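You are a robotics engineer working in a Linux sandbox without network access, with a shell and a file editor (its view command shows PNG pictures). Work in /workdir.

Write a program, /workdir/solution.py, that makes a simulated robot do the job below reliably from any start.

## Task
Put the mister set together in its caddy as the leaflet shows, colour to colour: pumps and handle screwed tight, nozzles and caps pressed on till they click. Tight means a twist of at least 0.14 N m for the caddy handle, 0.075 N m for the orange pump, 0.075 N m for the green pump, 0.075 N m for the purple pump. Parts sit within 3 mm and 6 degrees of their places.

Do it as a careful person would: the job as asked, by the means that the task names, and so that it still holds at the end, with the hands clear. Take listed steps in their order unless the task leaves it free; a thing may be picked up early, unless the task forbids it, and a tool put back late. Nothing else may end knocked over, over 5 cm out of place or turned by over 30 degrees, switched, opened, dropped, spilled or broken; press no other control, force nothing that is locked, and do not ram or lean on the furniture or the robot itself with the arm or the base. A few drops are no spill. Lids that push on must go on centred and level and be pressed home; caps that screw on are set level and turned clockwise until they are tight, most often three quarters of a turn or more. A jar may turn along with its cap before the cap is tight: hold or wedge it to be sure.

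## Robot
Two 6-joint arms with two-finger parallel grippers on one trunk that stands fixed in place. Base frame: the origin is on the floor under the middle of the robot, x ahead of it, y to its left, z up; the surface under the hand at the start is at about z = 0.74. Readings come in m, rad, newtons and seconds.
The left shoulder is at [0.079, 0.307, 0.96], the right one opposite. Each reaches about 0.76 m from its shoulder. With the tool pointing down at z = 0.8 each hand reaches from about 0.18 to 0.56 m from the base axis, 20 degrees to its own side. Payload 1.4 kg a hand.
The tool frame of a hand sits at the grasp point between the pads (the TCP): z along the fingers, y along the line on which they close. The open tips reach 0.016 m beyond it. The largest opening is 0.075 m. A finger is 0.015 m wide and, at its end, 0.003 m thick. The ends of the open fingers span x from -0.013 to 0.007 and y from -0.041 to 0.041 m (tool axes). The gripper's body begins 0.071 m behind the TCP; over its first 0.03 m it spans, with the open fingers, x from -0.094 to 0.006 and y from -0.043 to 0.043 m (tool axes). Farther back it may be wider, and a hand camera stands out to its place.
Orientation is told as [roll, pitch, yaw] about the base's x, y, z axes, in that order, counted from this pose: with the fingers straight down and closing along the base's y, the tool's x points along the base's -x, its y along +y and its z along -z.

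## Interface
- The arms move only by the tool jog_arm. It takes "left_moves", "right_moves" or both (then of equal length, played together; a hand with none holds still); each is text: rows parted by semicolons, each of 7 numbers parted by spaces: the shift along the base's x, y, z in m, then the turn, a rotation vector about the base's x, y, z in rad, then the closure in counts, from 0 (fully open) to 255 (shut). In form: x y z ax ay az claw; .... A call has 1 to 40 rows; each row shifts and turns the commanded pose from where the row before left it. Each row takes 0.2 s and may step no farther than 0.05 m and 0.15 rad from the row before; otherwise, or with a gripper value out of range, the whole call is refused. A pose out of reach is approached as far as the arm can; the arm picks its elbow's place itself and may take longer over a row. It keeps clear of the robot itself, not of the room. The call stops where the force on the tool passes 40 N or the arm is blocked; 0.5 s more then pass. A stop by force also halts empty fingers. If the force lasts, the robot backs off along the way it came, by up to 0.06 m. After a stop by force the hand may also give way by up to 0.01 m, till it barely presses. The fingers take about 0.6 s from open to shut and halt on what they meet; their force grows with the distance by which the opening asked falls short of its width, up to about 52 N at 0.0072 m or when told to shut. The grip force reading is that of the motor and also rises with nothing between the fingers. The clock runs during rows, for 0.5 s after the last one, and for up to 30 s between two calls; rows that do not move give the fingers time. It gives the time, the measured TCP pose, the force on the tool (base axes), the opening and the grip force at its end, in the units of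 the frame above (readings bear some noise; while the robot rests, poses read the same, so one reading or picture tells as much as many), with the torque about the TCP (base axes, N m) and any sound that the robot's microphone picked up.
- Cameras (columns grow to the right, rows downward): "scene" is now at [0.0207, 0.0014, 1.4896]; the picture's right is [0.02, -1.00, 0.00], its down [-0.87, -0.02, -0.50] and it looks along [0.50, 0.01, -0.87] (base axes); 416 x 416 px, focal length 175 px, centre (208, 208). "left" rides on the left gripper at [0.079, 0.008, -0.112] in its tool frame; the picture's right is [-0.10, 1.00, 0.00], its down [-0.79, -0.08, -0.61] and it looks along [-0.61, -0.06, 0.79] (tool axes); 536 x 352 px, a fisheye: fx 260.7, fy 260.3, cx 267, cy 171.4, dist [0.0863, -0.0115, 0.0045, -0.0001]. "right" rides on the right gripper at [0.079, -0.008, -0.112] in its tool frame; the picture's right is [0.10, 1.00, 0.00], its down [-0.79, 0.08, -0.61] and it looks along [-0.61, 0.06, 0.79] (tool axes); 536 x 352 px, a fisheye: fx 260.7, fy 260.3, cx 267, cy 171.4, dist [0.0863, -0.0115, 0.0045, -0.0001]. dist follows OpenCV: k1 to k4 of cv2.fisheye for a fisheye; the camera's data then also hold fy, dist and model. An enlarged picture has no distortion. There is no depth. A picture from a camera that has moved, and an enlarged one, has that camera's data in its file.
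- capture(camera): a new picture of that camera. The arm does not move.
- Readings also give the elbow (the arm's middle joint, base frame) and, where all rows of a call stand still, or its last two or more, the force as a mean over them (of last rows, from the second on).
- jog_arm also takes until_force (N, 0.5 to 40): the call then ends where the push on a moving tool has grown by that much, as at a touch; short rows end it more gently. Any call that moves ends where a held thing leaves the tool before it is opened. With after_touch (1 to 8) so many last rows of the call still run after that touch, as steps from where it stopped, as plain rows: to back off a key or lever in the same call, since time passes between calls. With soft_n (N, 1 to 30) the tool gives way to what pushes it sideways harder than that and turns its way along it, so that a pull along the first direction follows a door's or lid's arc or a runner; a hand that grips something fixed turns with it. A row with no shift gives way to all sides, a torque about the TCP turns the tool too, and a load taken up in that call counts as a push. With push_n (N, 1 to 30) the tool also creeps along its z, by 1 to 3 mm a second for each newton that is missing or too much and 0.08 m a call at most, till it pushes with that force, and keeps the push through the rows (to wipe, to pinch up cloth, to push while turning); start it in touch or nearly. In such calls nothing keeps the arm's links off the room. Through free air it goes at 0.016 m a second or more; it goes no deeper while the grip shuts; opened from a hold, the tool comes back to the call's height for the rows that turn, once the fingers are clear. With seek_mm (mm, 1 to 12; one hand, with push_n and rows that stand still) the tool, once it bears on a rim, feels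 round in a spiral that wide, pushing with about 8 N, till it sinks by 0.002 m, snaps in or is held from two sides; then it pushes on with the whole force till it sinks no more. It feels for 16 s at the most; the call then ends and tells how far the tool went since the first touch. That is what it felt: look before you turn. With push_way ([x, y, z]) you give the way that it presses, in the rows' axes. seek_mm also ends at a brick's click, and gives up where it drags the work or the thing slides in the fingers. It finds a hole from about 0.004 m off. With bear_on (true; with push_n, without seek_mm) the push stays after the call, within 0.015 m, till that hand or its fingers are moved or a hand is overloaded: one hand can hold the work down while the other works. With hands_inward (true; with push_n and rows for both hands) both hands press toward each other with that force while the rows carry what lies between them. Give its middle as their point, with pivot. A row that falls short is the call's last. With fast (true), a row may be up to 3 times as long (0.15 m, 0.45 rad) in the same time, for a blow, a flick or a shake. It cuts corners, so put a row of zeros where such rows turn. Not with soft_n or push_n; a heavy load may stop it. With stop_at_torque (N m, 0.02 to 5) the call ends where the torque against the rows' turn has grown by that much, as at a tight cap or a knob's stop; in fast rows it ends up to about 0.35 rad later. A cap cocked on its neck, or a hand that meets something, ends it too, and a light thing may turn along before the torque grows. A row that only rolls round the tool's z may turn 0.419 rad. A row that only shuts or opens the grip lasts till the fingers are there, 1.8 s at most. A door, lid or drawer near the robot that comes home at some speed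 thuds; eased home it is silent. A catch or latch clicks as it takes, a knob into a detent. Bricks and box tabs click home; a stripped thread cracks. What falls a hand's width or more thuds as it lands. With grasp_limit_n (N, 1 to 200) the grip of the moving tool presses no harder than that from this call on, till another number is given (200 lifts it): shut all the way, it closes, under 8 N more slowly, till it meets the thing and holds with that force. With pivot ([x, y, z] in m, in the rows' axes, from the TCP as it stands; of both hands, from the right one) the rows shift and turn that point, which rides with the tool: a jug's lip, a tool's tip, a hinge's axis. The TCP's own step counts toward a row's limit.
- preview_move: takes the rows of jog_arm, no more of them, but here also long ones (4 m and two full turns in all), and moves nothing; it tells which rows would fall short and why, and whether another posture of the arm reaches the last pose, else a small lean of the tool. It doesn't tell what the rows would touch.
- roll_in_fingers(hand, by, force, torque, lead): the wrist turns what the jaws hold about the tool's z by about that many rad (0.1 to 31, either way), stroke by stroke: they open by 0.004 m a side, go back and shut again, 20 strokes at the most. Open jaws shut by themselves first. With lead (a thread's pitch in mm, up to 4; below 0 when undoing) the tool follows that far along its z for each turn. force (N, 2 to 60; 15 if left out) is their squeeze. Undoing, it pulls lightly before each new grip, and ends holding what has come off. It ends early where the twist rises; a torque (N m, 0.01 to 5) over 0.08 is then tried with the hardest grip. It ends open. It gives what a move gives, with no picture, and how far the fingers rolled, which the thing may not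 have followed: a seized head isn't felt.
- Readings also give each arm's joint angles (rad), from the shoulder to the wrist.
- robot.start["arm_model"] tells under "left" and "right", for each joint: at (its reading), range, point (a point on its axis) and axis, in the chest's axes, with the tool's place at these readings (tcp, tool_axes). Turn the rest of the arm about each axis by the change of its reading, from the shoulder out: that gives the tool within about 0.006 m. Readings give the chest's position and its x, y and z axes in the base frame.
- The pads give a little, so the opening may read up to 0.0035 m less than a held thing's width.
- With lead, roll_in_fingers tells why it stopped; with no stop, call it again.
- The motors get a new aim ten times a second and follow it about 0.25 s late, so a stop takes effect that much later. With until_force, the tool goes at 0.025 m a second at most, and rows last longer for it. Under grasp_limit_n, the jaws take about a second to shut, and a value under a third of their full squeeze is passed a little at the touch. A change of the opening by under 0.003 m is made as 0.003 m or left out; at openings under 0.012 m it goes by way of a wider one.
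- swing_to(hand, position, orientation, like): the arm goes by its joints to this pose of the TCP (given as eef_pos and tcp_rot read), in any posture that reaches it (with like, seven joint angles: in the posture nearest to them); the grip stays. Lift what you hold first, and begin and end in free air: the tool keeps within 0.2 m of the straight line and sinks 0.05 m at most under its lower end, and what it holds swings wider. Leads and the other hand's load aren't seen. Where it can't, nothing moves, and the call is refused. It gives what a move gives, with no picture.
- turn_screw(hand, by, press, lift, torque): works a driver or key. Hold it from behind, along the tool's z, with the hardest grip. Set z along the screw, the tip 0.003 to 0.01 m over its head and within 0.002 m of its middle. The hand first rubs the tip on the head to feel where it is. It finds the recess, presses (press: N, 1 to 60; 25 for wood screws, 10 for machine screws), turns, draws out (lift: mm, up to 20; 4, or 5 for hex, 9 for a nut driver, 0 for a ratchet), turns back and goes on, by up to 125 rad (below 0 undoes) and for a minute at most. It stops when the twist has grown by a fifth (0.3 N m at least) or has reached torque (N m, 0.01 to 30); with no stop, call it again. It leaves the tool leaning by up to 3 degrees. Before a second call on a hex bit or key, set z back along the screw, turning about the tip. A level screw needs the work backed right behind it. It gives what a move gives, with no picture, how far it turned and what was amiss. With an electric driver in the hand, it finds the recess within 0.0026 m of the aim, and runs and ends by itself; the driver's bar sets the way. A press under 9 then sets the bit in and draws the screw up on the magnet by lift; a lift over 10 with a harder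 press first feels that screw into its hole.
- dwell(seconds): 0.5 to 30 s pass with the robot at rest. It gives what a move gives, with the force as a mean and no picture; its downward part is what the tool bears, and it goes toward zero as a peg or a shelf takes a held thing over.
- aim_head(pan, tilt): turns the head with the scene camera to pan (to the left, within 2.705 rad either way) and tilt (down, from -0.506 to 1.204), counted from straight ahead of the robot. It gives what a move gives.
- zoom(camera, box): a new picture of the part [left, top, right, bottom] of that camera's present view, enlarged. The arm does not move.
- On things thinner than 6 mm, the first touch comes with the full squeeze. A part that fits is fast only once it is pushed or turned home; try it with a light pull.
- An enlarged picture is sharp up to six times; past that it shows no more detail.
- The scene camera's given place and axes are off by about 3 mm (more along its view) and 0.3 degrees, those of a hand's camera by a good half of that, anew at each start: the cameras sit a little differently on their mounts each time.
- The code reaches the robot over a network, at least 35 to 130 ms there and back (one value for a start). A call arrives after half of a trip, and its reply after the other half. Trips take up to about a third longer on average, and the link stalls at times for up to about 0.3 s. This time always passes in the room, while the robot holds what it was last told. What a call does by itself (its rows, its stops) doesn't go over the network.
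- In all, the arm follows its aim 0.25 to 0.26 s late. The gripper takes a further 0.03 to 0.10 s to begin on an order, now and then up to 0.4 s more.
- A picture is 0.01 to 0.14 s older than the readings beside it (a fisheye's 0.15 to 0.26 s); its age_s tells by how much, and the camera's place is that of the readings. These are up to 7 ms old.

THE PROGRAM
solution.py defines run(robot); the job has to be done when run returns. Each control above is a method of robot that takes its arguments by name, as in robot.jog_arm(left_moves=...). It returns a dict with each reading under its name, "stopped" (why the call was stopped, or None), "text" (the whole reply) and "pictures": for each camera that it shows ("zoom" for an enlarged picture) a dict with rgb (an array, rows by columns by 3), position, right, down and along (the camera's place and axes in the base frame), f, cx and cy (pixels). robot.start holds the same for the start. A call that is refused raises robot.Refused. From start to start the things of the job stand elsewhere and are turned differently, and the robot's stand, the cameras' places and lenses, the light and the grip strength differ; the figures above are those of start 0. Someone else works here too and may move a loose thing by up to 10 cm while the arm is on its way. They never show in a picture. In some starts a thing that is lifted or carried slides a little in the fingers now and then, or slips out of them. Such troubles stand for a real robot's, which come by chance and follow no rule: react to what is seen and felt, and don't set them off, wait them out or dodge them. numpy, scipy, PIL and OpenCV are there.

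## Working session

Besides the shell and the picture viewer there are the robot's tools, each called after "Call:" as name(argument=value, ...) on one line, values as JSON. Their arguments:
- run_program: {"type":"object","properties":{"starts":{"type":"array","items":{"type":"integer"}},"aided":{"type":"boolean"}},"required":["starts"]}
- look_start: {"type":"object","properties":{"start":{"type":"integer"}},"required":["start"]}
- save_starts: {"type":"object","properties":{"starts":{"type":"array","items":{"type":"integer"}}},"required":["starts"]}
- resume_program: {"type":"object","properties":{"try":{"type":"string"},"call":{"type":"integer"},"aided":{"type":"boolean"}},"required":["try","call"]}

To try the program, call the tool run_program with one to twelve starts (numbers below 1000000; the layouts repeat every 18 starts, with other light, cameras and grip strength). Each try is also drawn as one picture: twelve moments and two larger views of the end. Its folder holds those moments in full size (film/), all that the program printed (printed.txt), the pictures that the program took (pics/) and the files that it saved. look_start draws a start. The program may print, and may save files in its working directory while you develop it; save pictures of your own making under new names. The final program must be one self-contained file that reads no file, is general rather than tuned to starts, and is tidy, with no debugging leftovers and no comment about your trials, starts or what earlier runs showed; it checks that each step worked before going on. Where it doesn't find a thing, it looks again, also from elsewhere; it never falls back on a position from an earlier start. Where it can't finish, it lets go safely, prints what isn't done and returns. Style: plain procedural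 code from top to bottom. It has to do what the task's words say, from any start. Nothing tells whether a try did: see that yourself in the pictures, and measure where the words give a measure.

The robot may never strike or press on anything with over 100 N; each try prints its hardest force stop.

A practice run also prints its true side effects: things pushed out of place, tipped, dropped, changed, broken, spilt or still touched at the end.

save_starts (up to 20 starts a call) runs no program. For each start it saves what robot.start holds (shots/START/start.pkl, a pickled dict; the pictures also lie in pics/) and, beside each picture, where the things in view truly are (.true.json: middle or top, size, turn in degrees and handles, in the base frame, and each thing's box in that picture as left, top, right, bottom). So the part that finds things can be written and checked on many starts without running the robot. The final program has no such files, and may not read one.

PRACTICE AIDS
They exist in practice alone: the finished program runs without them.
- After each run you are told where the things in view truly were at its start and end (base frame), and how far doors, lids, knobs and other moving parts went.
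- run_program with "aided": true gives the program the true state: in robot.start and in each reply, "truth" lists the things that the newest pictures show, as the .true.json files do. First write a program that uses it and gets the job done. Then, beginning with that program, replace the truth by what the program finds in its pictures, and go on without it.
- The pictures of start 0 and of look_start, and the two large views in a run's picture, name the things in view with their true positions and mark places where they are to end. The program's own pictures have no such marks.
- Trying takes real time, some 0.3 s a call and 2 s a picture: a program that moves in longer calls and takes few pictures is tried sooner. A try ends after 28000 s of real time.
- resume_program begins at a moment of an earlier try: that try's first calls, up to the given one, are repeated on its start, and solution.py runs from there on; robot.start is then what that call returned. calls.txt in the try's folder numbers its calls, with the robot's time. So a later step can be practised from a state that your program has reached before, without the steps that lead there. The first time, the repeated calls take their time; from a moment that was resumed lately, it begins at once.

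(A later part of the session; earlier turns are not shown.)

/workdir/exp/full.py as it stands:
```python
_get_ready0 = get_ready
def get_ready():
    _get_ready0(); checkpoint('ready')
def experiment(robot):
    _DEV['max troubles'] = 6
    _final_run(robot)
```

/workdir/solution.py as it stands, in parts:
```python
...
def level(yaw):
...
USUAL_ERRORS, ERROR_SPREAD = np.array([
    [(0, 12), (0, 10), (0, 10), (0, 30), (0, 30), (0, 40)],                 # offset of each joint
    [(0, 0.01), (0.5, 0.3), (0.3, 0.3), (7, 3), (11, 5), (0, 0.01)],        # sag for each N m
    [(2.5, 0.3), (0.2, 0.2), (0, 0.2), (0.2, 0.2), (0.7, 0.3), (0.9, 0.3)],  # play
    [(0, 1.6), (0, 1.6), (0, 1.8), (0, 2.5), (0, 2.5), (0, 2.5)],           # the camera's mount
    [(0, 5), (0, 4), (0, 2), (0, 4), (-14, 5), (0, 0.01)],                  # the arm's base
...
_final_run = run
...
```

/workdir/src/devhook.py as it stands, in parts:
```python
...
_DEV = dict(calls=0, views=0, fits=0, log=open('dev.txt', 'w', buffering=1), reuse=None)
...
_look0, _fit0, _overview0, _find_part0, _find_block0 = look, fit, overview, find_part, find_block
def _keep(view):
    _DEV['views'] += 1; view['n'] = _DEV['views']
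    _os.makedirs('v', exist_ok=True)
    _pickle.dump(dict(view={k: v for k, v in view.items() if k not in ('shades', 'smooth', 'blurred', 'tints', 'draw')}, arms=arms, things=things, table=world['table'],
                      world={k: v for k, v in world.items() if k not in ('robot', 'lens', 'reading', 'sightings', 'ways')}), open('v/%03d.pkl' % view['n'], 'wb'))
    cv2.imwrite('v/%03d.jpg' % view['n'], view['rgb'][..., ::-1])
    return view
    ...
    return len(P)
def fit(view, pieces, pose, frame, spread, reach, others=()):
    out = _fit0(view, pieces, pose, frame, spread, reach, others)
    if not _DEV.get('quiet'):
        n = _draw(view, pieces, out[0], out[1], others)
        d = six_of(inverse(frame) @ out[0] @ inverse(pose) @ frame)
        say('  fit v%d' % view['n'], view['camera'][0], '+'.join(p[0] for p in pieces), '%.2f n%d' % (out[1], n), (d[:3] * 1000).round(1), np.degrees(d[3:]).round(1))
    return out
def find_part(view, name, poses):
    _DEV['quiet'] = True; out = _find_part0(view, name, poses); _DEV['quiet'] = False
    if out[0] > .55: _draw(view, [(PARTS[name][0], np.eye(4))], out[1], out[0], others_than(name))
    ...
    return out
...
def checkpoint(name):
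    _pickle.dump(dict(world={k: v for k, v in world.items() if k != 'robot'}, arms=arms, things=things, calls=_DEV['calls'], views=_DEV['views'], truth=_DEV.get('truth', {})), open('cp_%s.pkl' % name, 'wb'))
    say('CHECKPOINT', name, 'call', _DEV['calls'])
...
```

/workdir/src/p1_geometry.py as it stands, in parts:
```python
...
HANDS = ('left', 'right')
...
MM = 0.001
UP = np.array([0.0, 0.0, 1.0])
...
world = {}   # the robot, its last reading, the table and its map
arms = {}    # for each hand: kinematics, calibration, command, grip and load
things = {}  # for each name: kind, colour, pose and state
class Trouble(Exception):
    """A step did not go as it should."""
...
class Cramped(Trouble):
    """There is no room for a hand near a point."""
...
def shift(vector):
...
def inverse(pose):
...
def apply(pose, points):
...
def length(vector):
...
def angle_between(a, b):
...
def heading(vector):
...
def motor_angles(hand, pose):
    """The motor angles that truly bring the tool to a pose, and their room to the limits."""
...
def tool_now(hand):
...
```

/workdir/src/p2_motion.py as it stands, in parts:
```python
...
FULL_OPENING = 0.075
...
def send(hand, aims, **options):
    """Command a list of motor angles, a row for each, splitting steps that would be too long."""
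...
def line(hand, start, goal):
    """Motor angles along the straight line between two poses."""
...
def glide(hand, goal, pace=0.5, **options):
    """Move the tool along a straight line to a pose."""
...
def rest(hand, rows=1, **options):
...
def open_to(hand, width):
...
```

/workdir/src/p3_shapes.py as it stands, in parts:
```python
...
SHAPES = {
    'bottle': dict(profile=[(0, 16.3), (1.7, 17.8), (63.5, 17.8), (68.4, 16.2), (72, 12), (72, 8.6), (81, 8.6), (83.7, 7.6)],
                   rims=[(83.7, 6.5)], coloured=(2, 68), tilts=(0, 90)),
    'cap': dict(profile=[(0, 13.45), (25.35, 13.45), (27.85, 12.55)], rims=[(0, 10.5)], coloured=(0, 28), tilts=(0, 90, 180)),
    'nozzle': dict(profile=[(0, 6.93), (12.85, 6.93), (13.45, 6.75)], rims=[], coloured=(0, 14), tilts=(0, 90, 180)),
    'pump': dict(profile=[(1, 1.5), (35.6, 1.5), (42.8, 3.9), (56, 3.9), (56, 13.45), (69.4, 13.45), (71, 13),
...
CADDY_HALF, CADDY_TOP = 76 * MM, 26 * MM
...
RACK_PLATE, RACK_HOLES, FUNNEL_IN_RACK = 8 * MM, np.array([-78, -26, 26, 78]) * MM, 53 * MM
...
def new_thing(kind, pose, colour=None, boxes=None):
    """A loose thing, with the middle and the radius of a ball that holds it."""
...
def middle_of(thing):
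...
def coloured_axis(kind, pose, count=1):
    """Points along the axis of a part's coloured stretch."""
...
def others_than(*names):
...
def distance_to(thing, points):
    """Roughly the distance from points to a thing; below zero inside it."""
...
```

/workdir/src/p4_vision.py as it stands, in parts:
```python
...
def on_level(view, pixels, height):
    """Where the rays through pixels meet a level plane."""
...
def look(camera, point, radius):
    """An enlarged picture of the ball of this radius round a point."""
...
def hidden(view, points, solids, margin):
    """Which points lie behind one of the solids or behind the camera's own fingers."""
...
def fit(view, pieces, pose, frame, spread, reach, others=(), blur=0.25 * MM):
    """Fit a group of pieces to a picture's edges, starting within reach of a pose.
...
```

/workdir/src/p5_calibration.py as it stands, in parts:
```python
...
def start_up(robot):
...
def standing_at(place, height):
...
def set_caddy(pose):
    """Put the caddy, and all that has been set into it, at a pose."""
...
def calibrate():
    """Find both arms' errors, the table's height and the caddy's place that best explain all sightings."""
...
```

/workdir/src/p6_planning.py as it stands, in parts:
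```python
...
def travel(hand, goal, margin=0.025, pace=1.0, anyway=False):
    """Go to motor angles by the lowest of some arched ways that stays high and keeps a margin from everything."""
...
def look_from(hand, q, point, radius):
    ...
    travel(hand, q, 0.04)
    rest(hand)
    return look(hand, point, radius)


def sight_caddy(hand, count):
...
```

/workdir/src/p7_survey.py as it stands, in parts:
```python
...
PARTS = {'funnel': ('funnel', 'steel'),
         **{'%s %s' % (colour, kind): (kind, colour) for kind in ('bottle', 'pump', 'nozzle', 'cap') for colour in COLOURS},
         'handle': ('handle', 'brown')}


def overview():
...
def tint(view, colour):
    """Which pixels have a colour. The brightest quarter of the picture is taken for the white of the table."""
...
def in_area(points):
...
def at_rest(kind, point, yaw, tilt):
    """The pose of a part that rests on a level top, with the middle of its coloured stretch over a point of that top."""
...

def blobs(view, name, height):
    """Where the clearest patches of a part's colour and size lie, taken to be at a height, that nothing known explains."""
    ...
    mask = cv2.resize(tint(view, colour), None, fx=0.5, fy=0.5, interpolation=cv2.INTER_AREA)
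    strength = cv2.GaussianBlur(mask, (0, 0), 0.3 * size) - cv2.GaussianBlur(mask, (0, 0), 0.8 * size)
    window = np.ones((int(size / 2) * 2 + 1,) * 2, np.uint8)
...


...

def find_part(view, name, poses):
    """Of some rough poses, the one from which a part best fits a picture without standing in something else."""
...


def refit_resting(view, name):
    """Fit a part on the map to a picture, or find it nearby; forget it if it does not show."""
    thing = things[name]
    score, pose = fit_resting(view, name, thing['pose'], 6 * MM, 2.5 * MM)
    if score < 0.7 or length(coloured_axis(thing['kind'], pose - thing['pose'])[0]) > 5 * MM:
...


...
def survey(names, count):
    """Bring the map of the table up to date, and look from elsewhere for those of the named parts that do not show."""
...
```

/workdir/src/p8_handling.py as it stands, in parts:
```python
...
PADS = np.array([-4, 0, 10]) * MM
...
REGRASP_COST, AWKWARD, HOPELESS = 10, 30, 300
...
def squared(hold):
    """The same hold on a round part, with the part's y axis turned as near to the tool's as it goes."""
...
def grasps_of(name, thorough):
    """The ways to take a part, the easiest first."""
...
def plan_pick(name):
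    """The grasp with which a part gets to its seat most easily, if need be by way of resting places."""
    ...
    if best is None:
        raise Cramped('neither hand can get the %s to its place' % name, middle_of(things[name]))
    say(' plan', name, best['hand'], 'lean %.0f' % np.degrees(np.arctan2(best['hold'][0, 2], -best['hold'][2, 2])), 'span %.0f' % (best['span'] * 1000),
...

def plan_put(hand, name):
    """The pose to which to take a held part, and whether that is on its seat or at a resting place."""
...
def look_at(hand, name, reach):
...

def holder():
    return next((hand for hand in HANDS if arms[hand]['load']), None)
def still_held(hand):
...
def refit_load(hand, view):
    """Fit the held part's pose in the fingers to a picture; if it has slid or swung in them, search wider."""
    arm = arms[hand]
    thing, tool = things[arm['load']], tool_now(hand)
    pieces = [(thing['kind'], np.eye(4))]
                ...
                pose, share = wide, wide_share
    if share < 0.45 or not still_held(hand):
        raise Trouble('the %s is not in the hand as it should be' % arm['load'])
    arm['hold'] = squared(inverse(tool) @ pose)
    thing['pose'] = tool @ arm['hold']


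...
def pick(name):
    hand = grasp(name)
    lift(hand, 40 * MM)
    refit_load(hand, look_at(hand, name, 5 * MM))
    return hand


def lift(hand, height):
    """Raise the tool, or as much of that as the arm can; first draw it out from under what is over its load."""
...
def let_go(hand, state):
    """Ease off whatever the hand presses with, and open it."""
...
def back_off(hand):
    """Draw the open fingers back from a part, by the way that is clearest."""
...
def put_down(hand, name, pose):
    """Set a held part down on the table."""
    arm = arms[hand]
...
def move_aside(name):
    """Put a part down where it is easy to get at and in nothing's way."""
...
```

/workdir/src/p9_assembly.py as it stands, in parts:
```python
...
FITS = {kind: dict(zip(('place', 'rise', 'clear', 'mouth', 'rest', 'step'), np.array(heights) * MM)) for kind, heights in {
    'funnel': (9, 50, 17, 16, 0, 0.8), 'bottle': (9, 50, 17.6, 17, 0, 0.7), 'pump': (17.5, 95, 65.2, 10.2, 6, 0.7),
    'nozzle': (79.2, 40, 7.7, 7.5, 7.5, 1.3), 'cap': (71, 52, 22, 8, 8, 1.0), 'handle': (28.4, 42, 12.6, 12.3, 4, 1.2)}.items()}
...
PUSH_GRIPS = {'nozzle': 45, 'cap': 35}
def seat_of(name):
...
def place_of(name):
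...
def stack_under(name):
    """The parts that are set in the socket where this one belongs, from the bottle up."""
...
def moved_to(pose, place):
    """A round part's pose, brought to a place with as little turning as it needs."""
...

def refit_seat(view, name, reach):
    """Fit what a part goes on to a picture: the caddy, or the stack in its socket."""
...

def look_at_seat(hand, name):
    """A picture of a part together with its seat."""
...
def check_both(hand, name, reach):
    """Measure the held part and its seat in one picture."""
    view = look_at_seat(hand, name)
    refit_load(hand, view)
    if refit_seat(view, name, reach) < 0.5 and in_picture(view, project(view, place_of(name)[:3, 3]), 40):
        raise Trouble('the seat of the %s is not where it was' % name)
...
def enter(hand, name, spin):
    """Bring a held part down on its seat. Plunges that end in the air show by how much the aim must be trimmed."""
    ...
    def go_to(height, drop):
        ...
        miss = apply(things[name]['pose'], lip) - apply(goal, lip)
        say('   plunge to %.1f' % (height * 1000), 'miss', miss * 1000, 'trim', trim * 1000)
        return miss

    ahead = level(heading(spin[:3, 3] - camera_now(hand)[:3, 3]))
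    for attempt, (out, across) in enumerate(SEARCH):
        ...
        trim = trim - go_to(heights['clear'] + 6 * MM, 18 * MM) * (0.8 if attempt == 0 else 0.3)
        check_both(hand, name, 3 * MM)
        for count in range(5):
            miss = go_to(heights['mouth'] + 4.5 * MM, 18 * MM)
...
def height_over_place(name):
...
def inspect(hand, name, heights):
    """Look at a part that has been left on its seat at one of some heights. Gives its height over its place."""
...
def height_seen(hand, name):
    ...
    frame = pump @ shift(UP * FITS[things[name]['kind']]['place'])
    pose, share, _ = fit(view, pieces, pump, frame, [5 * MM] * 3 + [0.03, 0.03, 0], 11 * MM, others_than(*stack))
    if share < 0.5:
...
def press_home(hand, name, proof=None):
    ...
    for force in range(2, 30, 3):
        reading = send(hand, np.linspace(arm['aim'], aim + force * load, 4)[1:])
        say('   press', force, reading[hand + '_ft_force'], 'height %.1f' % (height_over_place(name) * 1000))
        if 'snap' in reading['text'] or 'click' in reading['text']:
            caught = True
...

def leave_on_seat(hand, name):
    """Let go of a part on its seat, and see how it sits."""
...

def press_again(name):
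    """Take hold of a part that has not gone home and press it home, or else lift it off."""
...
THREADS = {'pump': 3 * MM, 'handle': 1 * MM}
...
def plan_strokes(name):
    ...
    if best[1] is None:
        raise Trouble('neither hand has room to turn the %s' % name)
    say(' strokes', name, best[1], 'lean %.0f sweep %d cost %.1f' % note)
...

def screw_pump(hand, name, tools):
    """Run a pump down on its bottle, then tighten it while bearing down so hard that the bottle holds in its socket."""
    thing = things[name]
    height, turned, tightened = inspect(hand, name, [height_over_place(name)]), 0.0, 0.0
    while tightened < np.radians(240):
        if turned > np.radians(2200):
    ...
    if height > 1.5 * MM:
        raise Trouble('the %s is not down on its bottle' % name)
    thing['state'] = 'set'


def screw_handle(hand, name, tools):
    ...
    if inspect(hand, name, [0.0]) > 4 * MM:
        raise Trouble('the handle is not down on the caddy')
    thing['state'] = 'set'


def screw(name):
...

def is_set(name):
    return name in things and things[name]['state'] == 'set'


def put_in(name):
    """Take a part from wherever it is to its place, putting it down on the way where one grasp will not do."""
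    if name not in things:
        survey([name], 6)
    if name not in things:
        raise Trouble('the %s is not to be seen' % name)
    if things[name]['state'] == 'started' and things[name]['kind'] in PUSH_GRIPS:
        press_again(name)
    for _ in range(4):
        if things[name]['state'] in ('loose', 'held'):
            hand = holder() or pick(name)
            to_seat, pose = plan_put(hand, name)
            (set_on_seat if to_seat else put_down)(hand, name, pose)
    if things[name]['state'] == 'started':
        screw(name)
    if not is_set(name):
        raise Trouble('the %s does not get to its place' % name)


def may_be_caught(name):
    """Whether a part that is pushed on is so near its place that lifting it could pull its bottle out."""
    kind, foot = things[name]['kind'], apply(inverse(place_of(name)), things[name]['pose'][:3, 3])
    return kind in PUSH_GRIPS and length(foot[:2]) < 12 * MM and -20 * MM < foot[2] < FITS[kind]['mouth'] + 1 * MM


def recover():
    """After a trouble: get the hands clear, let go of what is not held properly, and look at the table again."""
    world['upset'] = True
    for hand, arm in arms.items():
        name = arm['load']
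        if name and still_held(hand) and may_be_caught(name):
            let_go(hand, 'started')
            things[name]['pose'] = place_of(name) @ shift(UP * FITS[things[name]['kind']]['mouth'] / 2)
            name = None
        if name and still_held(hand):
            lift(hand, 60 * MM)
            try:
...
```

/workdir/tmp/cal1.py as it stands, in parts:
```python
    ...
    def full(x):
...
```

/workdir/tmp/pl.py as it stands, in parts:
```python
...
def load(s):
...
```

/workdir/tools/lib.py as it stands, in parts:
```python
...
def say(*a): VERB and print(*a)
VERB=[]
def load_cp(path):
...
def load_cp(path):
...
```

```bash
cd /workdir && cat > tools/ed.py <<'EOF'
def sub(s, old, new):
    assert s.count(old) == 1, (s.count(old), old)
    return s.replace(old, new)
def cut(s, a, b, new):
    i = s.index(a); j = s.index(b, i + 1) if b else len(s)
    return s[:i] + new + s[j:]
import glob
class F:
    def __init__(s, n): s.p = glob.glob('/workdir/src/%s*.py' % n)[0]
    def __enter__(s): s.t = open(s.p).read(); return s
    def sub(s, a, b): s.t = sub(s.t, a, b)
    def cut(s, a, b, n): s.t = cut(s.t, a, b, n)
    def __exit__(s, e, *a):
        if e is None: open(s.p, 'w').write(s.t)
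EOF
python3 - <<'EOF'
import sys; sys.path.insert(0,'tools')
from ed import *
with F('p7') as f:
    f.cut("def blobs(","def find_part(",'''def footholds(view, points):
    """Where parts rest that would be at these points on the table: there, on the rack's plate, or on the caddy."""
    feet = np.c_[points[:, :2], np.full(len(points), world['table'])]
    slopes = (view['eye'] - points) / (view['eye'] - points)[:, 2:]
    for kind, height in (('rack', RACK_PLATE), ('caddy', CADDY_TOP))[:1 + world['upset']]:
        if kind in things:
            on_it = distance_to(things[kind], feet + slopes * height - UP * height / 2) < 0
            feet[on_it] += slopes[on_it] * height
    return feet


def blobs(view, name, height):
    """The footholds of the clearest unexplained patches of a part's colour and size, taken to be at a height over them."""
    kind, colour = PARTS[name]
    middle = on_level(view, np.array(view['rgb'].shape[1::-1]) / 2, world['table'] + height)
    size = SHAPES[kind]['radius'] * view['f'] / apply(view['to camera'], middle)[2]
    mask = cv2.resize(tint(view, colour), None, fx=0.5, fy=0.5, interpolation=cv2.INTER_AREA)
    strength = cv2.GaussianBlur(mask, (0, 0), 0.3 * size + 0.3) - cv2.GaussianBlur(mask, (0, 0), 0.8 * size + 0.8)
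    window = np.ones((int(size / 2) * 2 + 1,) * 2, np.uint8)
    rows, columns = np.nonzero((strength >= cv2.dilate(strength, window)) & (strength > 0.12))
    feet = footholds(view, on_level(view, 2 * np.c_[columns, rows][np.argsort(-strength[rows, columns])] + 0.5, world['table'] + height))
    feet = feet[in_area(feet)]
    return feet[~hidden(view, feet + UP * height, others_than(name), 0.0)][:5 + 3 * world['upset']]


def guesses(view, name):
    """Poses from which to fit a part: as it usually rests and, once something has gone wrong, as it may have fallen."""
    kind = PARTS[name][0]
    poses = []
    if kind == 'funnel' and 'rack' in things:
        poses = [things['rack']['pose'] @ shift([0, y, FUNNEL_IN_RACK]) for y in RACK_HOLES]
    for tilt in SHAPES[kind]['tilts'][:None if world['upset'] else 1 - bool(poses)]:
        for foot in blobs(view, name, coloured_axis(kind, at_rest(kind, np.zeros(3), 0, tilt))[0, 2]):
            poses += [at_rest(kind, foot, yaw, tilt) for yaw in (np.arange(0, 6.28, 0.35) if np.sin(tilt) > 0.5 else [0])]
    return poses


''')
    f.sub("0.3 * size + 0.3) - cv2.GaussianBlur(mask, (0, 0), 0.8 * size + 0.8)","0.3 * size) - cv2.GaussianBlur(mask, (0, 0), 0.8 * size)")
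with F('p8') as f:
    f.sub('''raise Cramped('neither hand can get the %s to its place' % name, middle_of(things[name]))''',
          '''raise Cramped('neither hand can get the %s to its place' % name, place_of(name)[:3, 3] if grasps else middle_of(things[name]))''')
    f.sub('''    """Set a held part down on the table."""''','''    """Set a held part down on the table; from a little higher if it does not show how it sits in the fingers."""''')
    f.sub('''    refit_load(hand, look_at(hand, name, 5 * MM))
    tool = pose @ inverse(arm['hold'])
''','''    unseen = not refit_load(hand, look_at(hand, name, 5 * MM))
    tool = shift(UP * 12 * MM * unseen) @ moved_to(things[name]['pose'], pose) @ inverse(arm['hold'])
''')
    f.sub('''    """Fit the held part's pose in the fingers to a picture; if it has slid or swung in them, search wider."""
    arm = arms[hand]
''','''    """Fit the held part's pose in the fingers to a picture, searching wider if it has slid or swung. Tells whether it shows."""
    arm = arms[hand]
    if not still_held(hand):
        raise Trouble('the %s has slipped out' % arm['load'])
''')
    f.sub('''    if share < 0.45 or not still_held(hand):
        raise Trouble('the %s is not in the hand as it should be' % arm['load'])
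    arm['hold'] = squared(inverse(tool) @ pose)
    thing['pose'] = tool @ arm['hold']
''','''    if share > 0.45:
        arm['hold'] = squared(inverse(tool) @ pose)
        thing['pose'] = tool @ arm['hold']
    return share > 0.45


def check_load(hand, view):
    if not refit_load(hand, view):
        raise Trouble('the %s is not in the hand as it should be' % arms[hand]['load'])
''')
    f.sub('''    lift(hand, 40 * MM)
    refit_load(hand, look_at(hand, name, 5 * MM))
''','''    lift(hand, 40 * MM)
    check_load(hand, look_at(hand, name, 5 * MM))
''')
with F('p9') as f:
    f.sub("'pump': (17.5, 95, 65.2, 10.2, 6, 0.7)","'pump': (17.5, 95, 65.2, 10.2, 6, 3.0)")
    f.cut("def refit_seat(","def look_at_seat(",'''def refit_caddy(view, reach):
    """Fit the caddy to a picture, starting from where it would stand level on the table. Tells how well it shows."""
    before = things['caddy']['pose']
    before = standing_at([*before[:2, 3], heading(before[:, 0])], world['table'])
    pose, share, _ = fit(view, [('caddy', np.eye(4))], before, before @ shift(UP * CADDY_TOP),
                         [reach, reach, 1 * MM, 0.002, 0.002, 5 * reach], reach, others_than('caddy'))
    if share > 0.6:
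        set_caddy(pose)
    return share


def glance_at_caddy(hand):
    refit_caddy(look(hand, apply(things['caddy']['pose'], UP * CADDY_TOP), 0.11), 6 * MM)


def refit_seat(view, name, reach):
    """Fit what a part goes on to a picture: the caddy, or the stack in its socket. Tells how well it shows."""
    if seat_of(name) == 'caddy':
        return refit_caddy(view, reach)
    stack = stack_under(name)
    pieces = [(things[part]['kind'], inverse(things[stack[0]]['pose']) @ things[part]['pose']) for part in stack]
    socket = place_of(stack[0])
    pose, share, _ = fit(view, pieces, socket, socket, [1.5 * MM, 1.5 * MM, 1 * MM, 0.008, 0.008, 0], reach, others_than(*stack))
    if share > 0.5:
        for part, (_, inner) in zip(stack, pieces):
            things[part]['pose'] = pose @ inner
    return share


''')
    f.sub('''    view = look_at_seat(hand, name)
    refit_load(hand, view)
    if refit_seat''','''    view = look_at_seat(hand, name)
    check_load(hand, view)
    if refit_seat''')
    f.sub('''    view = look_at_seat(hand, name)
    refit_load(hand, view)
    stack =''','''    view = look_at_seat(hand, name)
    check_load(hand, view)
    stack =''')
    f.sub("11 * MM, others_than(*stack))","11 * MM, others_than(*stack), 0)")
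    f.sub('''        say('   plunge to %.1f' % (height * 1000), 'miss', miss * 1000, 'trim', trim * 1000)
''','''        say('   plunge to %.1f' % (height * 1000), 'miss', miss * 1000, 'trim', trim * 1000)
        if max(length(miss), length(trim)) > 14 * MM:
            raise Trouble('the %s is held up on its way down' % name)
''')
    f.sub('''        check_both(hand, name, 3 * MM)
        for count''','''        check_both(hand, name, 4 * MM)
        if kind == 'pump' and any(go_to(heights['clear'] - depth, 18 * MM)[2] > 4 * MM for depth in (8 * MM, 24 * MM)):
            continue
        for count''')
    f.sub("if 'snap' in reading['text'] or 'click' in reading['text']:","if arm['snapped']:")
    f.sub('''        reading = send(hand, np.linspace(arm['aim'], aim + force * load, 4)[1:])
        say('   press', force, reading[hand + '_ft_force'],''','''        send(hand, np.linspace(arm['aim'], aim + force * load, 4)[1:])
        say('   press', force, world['reading'][hand + '_ft_force'],''')
    f.cut("def leave_on_seat(","def press_again(",'''def count_as_set(name):
    things[name].update(state='set', pose=place_of(name))


def leave_on_seat(hand, name):
    """Let go of a part on its seat, and see how it sits."""
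    thing = things[name]
    kind, heights = thing['kind'], FITS[thing['kind']]
    expected = heights['rest'] * (kind in THREADS)
    leeway = {'pump': 8 * MM, 'handle': 3.5 * MM}.get(kind, 2 * MM if kind in PUSH_GRIPS and not arms[hand]['snapped'] else 4.5 * MM)
    let_go(hand, 'started')
    back_off(hand)
    height = inspect(hand, name, [expected, heights['mouth']])
    thing.update({'out of sight': True, 'seen closely': True})
    if height > expected + leeway or angle_between(thing['pose'][:3, 2], UP) > 0.09:
        thing['state'] = 'started' if kind in (*PUSH_GRIPS, 'pump') else 'loose'
        raise Trouble('the %s has not gone home' % name)
    if kind not in THREADS:
        count_as_set(name)


def set_on_seat(hand, name, spin):
    """Bring a held part to its seat and leave it there, pushed home unless it is to be screwed."""
    hover = shift(UP * FITS[things[name]['kind']]['rise']) @ spin @ inverse(arms[hand]['hold'])
    travel(hand, motor_angles(hand, hover)[0], pace=0.7)
    rest(hand)
    if seat_of(name) != 'caddy':
        glance_at_caddy(hand)
    check_both(hand, name, 8 * MM)
    enter(hand, name, spin)
    leave_on_seat(hand, name)


''')
    f.sub("raise Trouble('neither hand has room to turn the %s' % name)","raise Cramped('neither hand has room to turn the %s' % name, foot[:3, 3])")
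    f.sub('''        raise Trouble('the %s is not down on its bottle' % name)
    thing['state'] = 'set'
''','''        raise Trouble('the %s is not down on its bottle' % name)
''')
    f.sub('''    thing = things[name]
    height, turned, tightened''','''    height, turned, tightened''')
    f.sub('''        raise Trouble('the handle is not down on the caddy')
    thing['state'] = 'set'
''','''        raise Trouble('the handle is not down on the caddy')
''')
    f.sub('''    rest(hand)
    inspect(hand, name, [height_over_place(name)])
    glide(''','''    rest(hand)
    glance_at_caddy(hand)
    inspect(hand, name, [height_over_place(name)])
    glide(''')
    f.sub('''(hand, name, tools)
    back_off(hand)
''','''(hand, name, tools)
    count_as_set(name)
    back_off(hand)
    glance_at_caddy(hand)
''')
    f.cut("def holder():",None,'''def is_set(name):
    return name in things and things[name]['state'] == 'set'


def cost_of_taking(name):
    return min([option['cost'] for option in grasps_of(name, False)], default=HOPELESS)


def fenced_in(name):
    """Whether a part would be much harder to take than now, once its turn has come and the caddy has filled."""
    now, cost = dict(things), cost_of_taking(name)
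    for other, (kind, colour) in PARTS.items():
        if other != name and STEPS.index(kind) <= STEPS.index(PARTS[name][0]):
            things[other] = dict(new_thing(kind, place_of(other), colour), state='set')
    later = cost_of_taking(name)
    things.clear()
    things.update(now)
    say('  fence', name, 'now %.0f later %.0f' % (cost, later))
    return later > max(AWKWARD, cost + REGRASP_COST)


def clear_the_way():
    """Move aside those parts near the caddy that it would fence in."""
    for name, (kind, _) in PARTS.items():
        if (kind in STEPS[2:] and name in things and things[name]['state'] == 'loose' and not things[name].get('moved')
                and distance_to(things['caddy'], middle_of(things[name])) < 0.12 and fenced_in(name)):
            move_aside(name)


def make_room(name, point):
    """Move aside the loose part that is nearest to a point where a hand finds no room for another part."""
    near = [(float(distance_to(thing, point)), other) for other, thing in things.items()
            if other in PARTS and other != name and thing['state'] == 'loose' and not thing.get('moved')]
    if near and min(near)[0] < 0.2:
        move_aside(min(near)[1])


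def put_in(name):
    """Take a part from wherever it is to its place, putting it down on the way where one grasp will not do."""
    if holder() and arms[holder()]['load'] != name:
        move_aside(arms[holder()]['load'])
    if name not in things:
        survey([name], 6)
    if name not in things:
        raise Trouble('the %s is not to be seen' % name)
    if things[name]['state'] == 'loose':
        things[name]['aside'] = False
    if things[name]['state'] == 'started' and things[name]['kind'] in PUSH_GRIPS:
        press_again(name)
    for _ in range(4):
        if things[name]['state'] in ('loose', 'held'):
            hand = holder() or pick(name)
            pose, on_seat = plan_put(hand, name)
            (set_on_seat if on_seat else put_down)(hand, name, pose)
    if things[name]['state'] == 'started':
        screw(name)
    if not is_set(name):
        raise Trouble('the %s does not get to its place' % name)


def over_seat(name, leeway):
    """How high a part is over its place, if it is within some leeway of the line up from there."""
    foot = apply(inverse(place_of(name)), things[name]['pose'][:3, 3]) if seat_of(name) in things else np.ones(3)
    return foot[2] if length(foot[:2]) < leeway and foot[2] > -20 * MM else np.inf


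def free_hand(hand):
    """Bring a hand out of where it got into trouble. It keeps what it holds, unless that may be caught on its seat."""
    arm, name = arms[hand], arms[hand]['load']
    if name and not still_held(hand):
        let_go(hand, 'loose')
        del things[name]
    elif name and things[name]['kind'] in PUSH_GRIPS and over_seat(name, 12 * MM) < FITS[things[name]['kind']]['mouth'] + MM:
        let_go(hand, 'started')
        things[name]['pose'] = place_of(name) @ shift(UP * FITS[things[name]['kind']]['mouth'] / 2)
    elif name:
        lift(hand, max(40 * MM, FITS[things[name]['kind']]['rise'] - over_seat(name, 30 * MM)))
        if not refit_load(hand, look_at(hand, name, 10 * MM)):
            things[name]['aside'] = True
    if not arm['load'] and tool_now(hand)[2, 3] < world['table'] + 0.2:
        open_to(hand, min(arm['width'] + 8 * MM, FULL_OPENING))
        back_off(hand)


def recover():
    """After a trouble: get the hands clear and look at the table again."""
    world['upset'] = True
    for hand in HANDS:
        free_hand(hand)
    survey([], 0)


def attempt(step, *arguments):
    """Run a step. Gives the trouble that it ran into, if any."""
    try:
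        step(*arguments)
    except (Trouble, world['robot'].Refused) as trouble:
        print('Trouble:', trouble.args[0])
        say('TROUBLE', trouble.args[0], _tb.format_exc().count(', in ') and [line.split(', in ')[-1] for line in _tb.format_exc().split('\\n') if ', in ' in line])
        return trouble
    return None


def went_well(step, *arguments):
    """Run a step, and recover if it runs into trouble."""
    world['trouble'] = attempt(step, *arguments)
    for _ in range(3 if world['trouble'] else 0):
        if not attempt(recover):
            break
    return not world['trouble']


def assemble():
    """Put in the parts step by step, those for the far sockets first, turning to another when one gives trouble."""
    tries, step = dict.fromkeys(PARTS, 0), STEPS[0]
    for _ in range(3):
        if went_well(clear_the_way):
            break
    while not all(map(is_set, PARTS)):
        kind = next(PARTS[name][0] for name in PARTS if not is_set(name))
        if kind != step:
            step = kind
            went_well(survey, [], 0)
        held = holder() and arms[holder()]['load']
        name = min((name for name in PARTS if PARTS[name][0] == kind and not is_set(name)),
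                   key=lambda name: (name != held, tries[name], -length(place_of(name)[:2, 3])))
        if tries[name] == 7:
            return
        tries[name] += 1
        if not went_well(put_in, name) and isinstance(world['trouble'], Cramped) and tries[name] > 1:
            went_well(make_room, name, world['trouble'].args[1])


def run(robot):
    start_up(robot)
    if any(not attempt(get_ready) for _ in range(4)):
        assemble()
    for _ in range(2):
        if holder():
            went_well(move_aside, arms[holder()]['load'])
    for hand in HANDS:
        if arms[hand]['load']:
            attempt(let_go, hand, 'loose')
        attempt(park, hand)
    undone = [name for name in PARTS if not is_set(name)]
    print('Not done: ' + ', '.join(undone) if undone else 'The mister set is together.')
''')
with F('p7') as f:
    f.sub("         'handle': ('handle', 'brown')}\n","         'handle': ('handle', 'brown')}\nSTEPS = ('funnel', 'bottle', 'pump', 'nozzle', 'cap', 'handle')\n")
with F('devhook') as f:
    f.sub('''def fit(view, pieces, pose, frame, spread, reach, others=()):
    out = _fit0(view, pieces, pose, frame, spread, reach, others)''','''def fit(view, pieces, pose, frame, spread, reach, others=(), *more):
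    out = _fit0(view, pieces, pose, frame, spread, reach, others, *more)''')
    f.sub("arms=arms, things=things, table=world['table'],","arms=arms, things=things, table=world['table'], truth=_DEV.get('truth', {}),")
    f.sub("('robot', 'lens', 'reading', 'sightings', 'ways')","('robot', 'lens', 'reading', 'sightings', 'ways', 'trouble')")
    f.sub("if k != 'robot'}, arms","if k not in ('robot', 'trouble')}, arms")
    f.sub("    _DEV['quiet'] = True; out = _find_part0(view, name, poses); _DEV['quiet'] = False","    _DEV['quiet'] = True; out = _find_part0(view, name, poses); _DEV['quiet'] = False")
EOF
cat > exp/log.py <<'EOF'
def true_of(n): return _DEV.get('truth', {}).get({'funnel': 'refill funnel', 'handle': 'caddy handle', 'caddy': 'bamboo caddy'}.get(n, n))
_put_in0 = put_in
def put_in(name):
    if is_set(name): return
    checkpoint('%s_%d' % (name.replace(' ', '_'), _DEV['calls']))
    _put_in0(name)
    t, c = true_of(name), true_of('caddy')
    say('DONE', name, t and c and ((np.array(t['centre']) - c['centre']) * 1000, t['tilt'], c['centre'], c['yaw']), 'cpu %.0f' % _time.process_time())
_recover0 = recover
def recover():
    _DEV['troubles'] = _DEV.get('troubles', 0) + 1
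    if _DEV['troubles'] > _DEV.get('max troubles', 8): raise RuntimeError('too many troubles')
    _recover0()
_get_ready0 = get_ready
def get_ready():
    _get_ready0(); checkpoint('ready')
EOF
cat > tmp/b3.py <<'EOF'
import sys,time; sys.path.insert(0,'/workdir/tools')
from lib import *
VERB.append(1)
for cp,name in [('035_start36/cp_orange_pump_488','orange pump'),('039_start39/cp_purple_pump_342','purple pump'),('039_start41/cp_orange_pump_527','orange pump'),('039_start42/cp_green_pump_349','green pump'),('039_start46/cp_purple_pump_273','purple pump'),('039_start53/cp_orange_pump_250','orange pump')]:
    load_cp(cp+'.pkl'); world['upset']=False
    if 'sightings' in world:
        old=things['caddy']['pose'].copy(); keep={n:t['pose'].copy() for n,t in things.items()}
        for a in arms.values(): a['errors']=USUAL_ERRORS.copy()
        calibrate(); M=things['caddy']['pose']@inverse(old)
        for n,t in things.items(): t['pose']=M@keep[n]
    if name not in things: print(cp,'missing'); continue
    t=time.time(); print(cp, things[name]['pose'][:3,3], things[name]['pose'][:3,2])
    try:
        g=plan_pick(name); print('   roll %.0f tilt %.0f height %.0f'%(np.degrees(np.arcsin(g['tool'][2,1])),np.degrees(np.arccos(-g['tool'][2,2])),1000*apply(inverse(g['hold']),PADS)[2]))
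    except Trouble as e: print('  ',e)
    print('   %.1fs'%(time.time()-t))
EOF
OMP_NUM_THREADS=1 python3 tmp/b3.py
```

```text
035_start36/cp_orange_pump_488 [ 0.56 -0.46  0.75] [-0.98  0.21  0.05]
 plan orange pump right lean 70 span 27 open 37 grasp 9.0 total 25.2
   roll 24 tilt 29 height 67
   1.6s
039_start39/cp_purple_pump_342 [ 0.43 -0.18  0.76] [ 0.91 -0.42 -0.02]
 plan purple pump right lean -110 span 3 open 23 grasp 0.8 total 17.5
   roll -0 tilt 19 height 10
   3.3s
039_start41/cp_orange_pump_527 [ 0.66 -0.17  0.76] [ 0.87  0.49 -0.03]
 plan orange pump right lean -135 span 3 open 23 grasp 2.4 total 20.7
   roll -0 tilt 43 height 10
   2.0s
039_start42/cp_green_pump_349 [ 0.53 -0.4   0.75] [-0.96 -0.22  0.15]
 plan green pump right lean 80 span 27 open 37 grasp 9.5 total 25.5
   roll -24 tilt 24 height 67
   1.7s
039_start46/cp_purple_pump_273 [ 0.61 -0.11  0.75] [-0.72  0.7   0.07]
 plan purple pump left lean 50 span 27 open 37 grasp 20.7 total 24.5
   roll -24 tilt 42 height 68
   0.1s
039_start53/cp_orange_pump_250 [ 0.42 -0.01  0.75] [ 0.45  0.89 -0.01]
 plan orange pump left lean 85 span 3 open 23 grasp 0.6 total 15.3
   roll -0 tilt 5 height 24
   3.0s
```

```bash
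cd /workdir && cat > tools/lint.py <<'EOF'
"""undefined / unused names in solution.py"""
import ast, builtins, symtable, sys, re
src = open(sys.argv[1] if len(sys.argv) > 1 else '/workdir/solution.py').read()
top = symtable.symtable(src, 's', 'exec')
defined = {s.get_name() for s in top.get_symbols() if s.is_assigned() or s.is_imported() or s.is_namespace()} | set(dir(builtins))
used = set()
def walk(t):
    for s in t.get_symbols():
        if s.is_referenced() and (s.is_global() or t is top):
            used.add(s.get_name())
            if s.get_name() not in defined: print('UNDEFINED', s.get_name(), 'in', t.get_name())
        if t is not top and s.is_local() and not s.is_referenced() and not s.get_name().startswith(('_', '.')):
            def free(c): return any(x.get_name() == s.get_name() and x.is_free() for x in c.get_symbols())
            if not any(free(c) for c in t.get_children()): print('unused local', s.get_name(), 'in', t.get_name())
    for c in t.get_children(): walk(c)
walk(top)
print('unused globals', sorted(n for n in defined - set(dir(builtins)) - used if n != 'run'))
print('longest line', max(map(len, src.split('\n'))), 'lines', src.count('\n'))
EOF
python3 tools/build.py exp/log.py exp/full.py && python3 tools/lint.py
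```

```text
unused local marks in follow
unused local goal in descent
unused local start in sink
unused local names in others_than
unused local edges in block_lines
unused local side in block_lines
unused local sight in outline
unused local edges in fit
unused local width in hand_balls
unused local x in hand_balls
unused local point in viewpoints
unused local top in overview
unused local hue in tint
unused local bright in tint
unused local pose in carried_by_caddy
unused local foot in guesses
unused local outline_points in outside_field
unused local out in holds_for
unused local height in holds_for
unused local balls in holds_for
unused local first in spins_of
unused local points in resting_places
unused local height in lift
unused local tool in back_off
unused local balls in back_off
unused local twist in screw_handle
unused local name in make_room
unused local point in make_room
unused local T in _draw
unused globals ['restore']
longest line 224 lines 2287
```

Call:
run_program(starts=[54,57,59,70], aided=true)

```text
start 54: the program ran to its end; ended at 0 s after 0 calls; force stops 0; side effects: none; picture: runs/041_start54/film.png
truly, at the start (base frame, m): bamboo caddy middle [0.485, -0.008, 0.76], turned -175.0 degrees; orange bottle middle [0.542, 0.135, 0.782], turned 167.0 degrees; green bottle middle [0.446, 0.251, 0.782], turned 158.0 degrees; purple bottle middle [0.431, 0.403, 0.782], turned -9.0 degrees; refill funnel middle [0.461, -0.332, 0.813], turned -158.0 degrees; caddy handle middle [0.313, 0.251, 0.812], turned -164.0 degrees; orange pump middle [0.52, -0.453, 0.753], turned -14.0 degrees; orange nozzle middle [0.391, -0.151, 0.747], turned -151.0 degrees; orange cap middle [0.365, 0.131, 0.754], turned -11.0 degrees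; green pump middle [0.373, -0.296, 0.752], turned -130.0 degrees; green nozzle middle [0.346, 0.044, 0.747], turned 33.0 degrees; green cap middle [0.353, 0.189, 0.754], turned -174.0 degrees; purple pump middle [0.563, -0.38, 0.753], turned -179.0 degrees; purple nozzle middle [0.534, -0.159, 0.747], turned 21.0 degrees; purple cap middle [0.288, 0.333, 0.754], turned 92.0 degrees; pump holder middle [0.451, -0.307, 0.775], turned -68.0 degrees
truly, at the end (base frame, m): bamboo caddy middle [0.485, -0.008, 0.76], turned -175.0 degrees; orange bottle middle [0.542, 0.135, 0.782], turned 167.0 degrees; green bottle middle [0.446, 0.251, 0.782], turned 158.0 degrees; purple bottle middle [0.431, 0.403, 0.782], turned -9.0 degrees; refill funnel middle [0.461, -0.332, 0.813], turned -158.0 degrees; caddy handle middle [0.313, 0.251, 0.812], turned -164.0 degrees; orange pump middle [0.52, -0.453, 0.753], turned -14.0 degrees; orange nozzle middle [0.391, -0.151, 0.747], turned -151.0 degrees; orange cap middle [0.365, 0.131, 0.754], turned -11.0 degrees; green pump middle [0.373, -0.296, 0.752], turned -130.0 degrees; green nozzle middle [0.346, 0.044, 0.747], turned 33.0 degrees; green cap middle [0.353, 0.189, 0.754], turned -174.0 degrees; purple pump middle [0.563, -0.38, 0.753], turned -179.0 degrees; purple nozzle middle [0.534, -0.159, 0.747], turned 21.0 degrees; purple cap middle [0.288, 0.333, 0.754], turned 92.0 degrees; pump holder middle [0.451, -0.307, 0.775], turned -68.0 degrees
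^^^^^^^^^^
  File "solution.py", line 2148, in attempt
    step(*arguments)
    ~~~~^^^^^^^^^^^^
  File "solution.py", line 2284, in get_ready
    _get_ready0(); checkpoint('ready')
    ~~~~~~~~~~~^^
  File "solution.py", line 2281, in get_ready
    _get_ready0(); checkpoint('ready')
    ~~~~~~~~~~~^^
  File "solution.py", line 2281, in get_ready
    _get_ready0(); checkpoint('ready')
    ~~~~~~~~~~~^^
  File "solution.py", line 2281, in get_ready
    _get_ready0(); checkpoint('ready')
    ~~~~~~~~~~~^^
  [Previous line repeated 988 more times]
RecursionError: maximum recursion depth exceeded

start 57: the program ran to its end; ended at 0 s after 0 calls; force stops 0; side effects: none; picture: runs/041_start57/film.png
truly, at the start (base frame, m): bamboo caddy middle [0.487, 0.127, 0.76], turned 5.0 degrees; orange bottle middle [0.364, 0.498, 0.782], turned 76.0 degrees; green bottle middle [0.328, 0.414, 0.782], turned -35.0 degrees; purple bottle middle [0.349, 0.238, 0.782], turned -6.0 degrees; refill funnel middle [0.516, -0.18, 0.813], turned -178.0 degrees; caddy handle middle [0.44, 0.383, 0.812], turned -163.0 degrees; orange pump middle [0.395, -0.269, 0.753], turned 145.0 degrees; orange nozzle middle [0.636, -0.159, 0.747], turned 1.0 degrees; orange cap middle [0.386, 0.326, 0.754], turned -66.0 degrees; green pump middle [0.591, -0.096, 0.752], turned -112.0 degrees; green nozzle middle [0.433, -0.026, 0.747], turned -72.0 degrees; green cap middle [0.601, 0.278, 0.754], turned 10.0 degrees; purple pump middle [0.467, -0.205, 0.761], turned 74.0 degrees; purple nozzle middle [0.367, -0.157, 0.747], turned -180.0 degrees; purple cap middle [0.338, 0.1, 0.754], turned 32.0 degrees; pump holder middle [0.515, -0.154, 0.775], turned -88.0 degrees
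truly, at the end (base frame, m): bamboo caddy middle [0.487, 0.127, 0.76], turned 5.0 degrees; orange bottle middle [0.364, 0.498, 0.782], turned 76.0 degrees; green bottle middle [0.328, 0.414, 0.782], turned -35.0 degrees; purple bottle middle [0.349, 0.238, 0.782], turned -6.0 degrees; refill funnel middle [0.516, -0.18, 0.813], turned -178.0 degrees; caddy handle middle [0.44, 0.383, 0.812], turned -163.0 degrees; orange pump middle [0.395, -0.269, 0.753], turned 145.0 degrees; orange nozzle middle [0.636, -0.159, 0.747], turned 1.0 degrees; orange cap middle [0.386, 0.326, 0.754], turned -66.0 degrees; green pump middle [0.591, -0.096, 0.752], turned -112.0 degrees; green nozzle middle [0.433, -0.026, 0.747], turned -72.0 degrees; green cap middle [0.601, 0.278, 0.754], turned 10.0 degrees; purple pump middle [0.467, -0.205, 0.761], turned 74.0 degrees; purple nozzle middle [0.367, -0.157, 0.747], turned -180.0 degrees; purple cap middle [0.338, 0.1, 0.754], turned 32.0 degrees; pump holder middle [0.515, -0.154, 0.775], turned -88.0 degrees
^^^^^^^^^^
  File "solution.py", line 2148, in attempt
    step(*arguments)
    ~~~~^^^^^^^^^^^^
  File "solution.py", line 2284, in get_ready
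    _get_ready0(); checkpoint('ready')
    ~~~~~~~~~~~^^
  File "solution.py", line 2281, in get_ready
    _get_ready0(); checkpoint('ready')
    ~~~~~~~~~~~^^
  File "solution.py", line 2281, in get_ready
    _get_ready0(); checkpoint('ready')
    ~~~~~~~~~~~^^
  File "solution.py", line 2281, in get_ready
    _get_ready0(); checkpoint('ready')
    ~~~~~~~~~~~^^
  [Previous line repeated 988 more times]
RecursionError: maximum recursion depth exceeded

start 59: the program ran to its end; ended at 0 s after 0 calls; force stops 0; side effects: none; picture: runs/041_start59/film.png
truly, at the start (base frame, m): bamboo caddy middle [0.507, -0.102, 0.76], turned 144.0 degrees; orange bottle middle [0.423, 0.172, 0.782], turned -7.0 degrees; green bottle middle [0.463, 0.058, 0.782], turned -101.0 degrees; purple bottle middle [0.525, 0.073, 0.782], turned 77.0 degrees; refill funnel middle [0.571, -0.382, 0.813], turned 164.0 degrees; caddy handle middle [0.511, 0.208, 0.812], turned 151.0 degrees; orange pump middle [0.698, -0.148, 0.753], turned -151.0 degrees; orange nozzle middle [0.422, -0.26, 0.747], turned 125.0 degrees; orange cap middle [0.723, 0.221, 0.754], turned -88.0 degrees; green pump middle [0.371, -0.27, 0.753], turned -162.0 degrees; green nozzle middle [0.719, -0.462, 0.747], turned 96.0 degrees; green cap middle [0.689, 0.092, 0.754], turned 176.0 degrees; purple pump middle [0.365, -0.323, 0.753], turned 138.0 degrees; purple nozzle middle [0.716, -0.245, 0.747], turned -81.0 degrees; purple cap middle [0.617, 0.196, 0.754], turned -140.0 degrees; soap box middle [0.515, 0.385, 0.748], turned -84.0 degrees
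truly, at the end (base frame, m): bamboo caddy middle [0.507, -0.102, 0.76], turned 144.0 degrees; orange bottle middle [0.423, 0.172, 0.782], turned -7.0 degrees; green bottle middle [0.463, 0.058, 0.782], turned -101.0 degrees; purple bottle middle [0.525, 0.073, 0.782], turned 77.0 degrees; refill funnel middle [0.571, -0.382, 0.813], turned 164.0 degrees; caddy handle middle [0.511, 0.208, 0.812], turned 151.0 degrees; orange pump middle [0.698, -0.148, 0.753], turned -151.0 degrees; orange nozzle middle [0.422, -0.26, 0.747], turned 125.0 degrees; orange cap middle [0.723, 0.221, 0.754], turned -88.0 degrees; green pump middle [0.371, -0.27, 0.753], turned -162.0 degrees; green nozzle middle [0.719, -0.462, 0.747], turned 96.0 degrees; green cap middle [0.689, 0.092, 0.754], turned 176.0 degrees; purple pump middle [0.365, -0.323, 0.753], turned 138.0 degrees; purple nozzle middle [0.716, -0.245, 0.747], turned -81.0 degrees; purple cap middle [0.617, 0.196, 0.754], turned -140.0 degrees; soap box middle [0.515, 0.385, 0.748], turned -84.0 degrees
^^^^^^^^^^
  File "solution.py", line 2148, in attempt
    step(*arguments)
    ~~~~^^^^^^^^^^^^
  File "solution.py", line 2284, in get_ready
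    _get_ready0(); checkpoint('ready')
    ~~~~~~~~~~~^^
  File "solution.py", line 2281, in get_ready
    _get_ready0(); checkpoint('ready')
    ~~~~~~~~~~~^^
  File "solution.py", line 2281, in get_ready
    _get_ready0(); checkpoint('ready')
    ~~~~~~~~~~~^^
  File "solution.py", line 2281, in get_ready
    _get_ready0(); checkpoint('ready')
    ~~~~~~~~~~~^^
  [Previous line repeated 988 more times]
RecursionError: maximum recursion depth exceeded

start 70: the program ran to its end; ended at 0 s after 0 calls; force stops 0; side effects: none; picture: runs/041_start70/film.png
truly, at the start (base frame, m): bamboo caddy middle [0.532, 0.126, 0.76], turned -94.0 degrees; orange bottle middle [0.54, -0.051, 0.782], turned 113.0 degrees; green bottle middle [0.669, 0.017, 0.782], turned 75.0 degrees; purple bottle middle [0.439, 0.409, 0.782], turned -44.0 degrees; refill funnel middle [0.62, -0.305, 0.813], turned -176.0 degrees; caddy handle middle [0.656, 0.382, 0.812], turned 143.0 degrees; orange pump middle [0.499, -0.386, 0.753], turned 116.0 degrees; orange nozzle middle [0.504, -0.137, 0.747], turned 66.0 degrees; orange cap middle [0.651, 0.076, 0.754], turned -56.0 degrees; green pump middle [0.435, -0.249, 0.753], turned 176.0 degrees; green nozzle middle [0.413, -0.162, 0.747], turned -172.0 degrees; green cap middle [0.402, 0.091, 0.754], turned -144.0 degrees; purple pump middle [0.507, -0.226, 0.753], turned -19.0 degrees; purple nozzle middle [0.454, -0.128, 0.747], turned 50.0 degrees; purple cap middle [0.451, -0.074, 0.754], turned -169.0 degrees
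truly, at the end (base frame, m): bamboo caddy middle [0.532, 0.126, 0.76], turned -94.0 degrees; orange bottle middle [0.54, -0.051, 0.782], turned 113.0 degrees; green bottle middle [0.669, 0.017, 0.782], turned 75.0 degrees; purple bottle middle [0.439, 0.409, 0.782], turned -44.0 degrees; refill funnel middle [0.62, -0.305, 0.813], turned -176.0 degrees; caddy handle middle [0.656, 0.382, 0.812], turned 143.0 degrees; orange pump middle [0.499, -0.386, 0.753], turned 116.0 degrees; orange nozzle middle [0.504, -0.137, 0.747], turned 66.0 degrees; orange cap middle [0.651, 0.076, 0.754], turned -56.0 degrees; green pump middle [0.435, -0.249, 0.753], turned 176.0 degrees; green nozzle middle [0.413, -0.162, 0.747], turned -172.0 degrees; green cap middle [0.402, 0.091, 0.754], turned -144.0 degrees; purple pump middle [0.507, -0.226, 0.753], turned -19.0 degrees; purple nozzle middle [0.454, -0.128, 0.747], turned 50.0 degrees; purple cap middle [0.451, -0.074, 0.754], turned -169.0 degrees
^^^^^^^^^^
  File "solution.py", line 2148, in attempt
    step(*arguments)
    ~~~~^^^^^^^^^^^^
  File "solution.py", line 2284, in get_ready
    _get_ready0(); checkpoint('ready')
    ~~~~~~~~~~~^^
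  File "solution.py", line 2281, in get_ready
    _get_ready0(); checkpoint('ready')
    ~~~~~~~~~~~^^
  File "solution.py", line 2281, in get_ready
    _get_ready0(); checkpoint('ready')
    ~~~~~~~~~~~^^
  File "solution.py", line 2281, in get_ready
    _get_ready0(); checkpoint('ready')
    ~~~~~~~~~~~^^
  [Previous line repeated 988 more times]
RecursionError: maximum recursion depth exceeded
```

```bash
cd /workdir && cat > exp/full.py <<'EOF'
def experiment(robot):
    _DEV['max troubles'] = 8
    _final_run(robot)
EOF
python3 tools/build.py exp/log.py exp/full.py && python3 tools/lint.py | grep -v "unused local"; cat > tools/smoke.py <<'EOF'
"""run the built file up to its first robot call"""
import pickle, os, glob
os.makedirs('/tmp/smoke', exist_ok=True); os.chdir('/tmp/smoke')
g = {}; exec(compile(open('/workdir/solution.py').read(), 'solution.py', 'exec'), g)
class Robot:
    class Refused(Exception): pass
    start = pickle.load(open('/workdir/shots/0/start.pkl', 'rb'))
    def __getattr__(s, n):
        def call(**k): print('first call', n); raise SystemExit
        return call
g['run'](Robot())
EOF
OMP_NUM_THREADS=1 python3 tools/smoke.py
```

```text
unused globals ['restore']
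longest line 224 lines 2284
first call jog_arm
```

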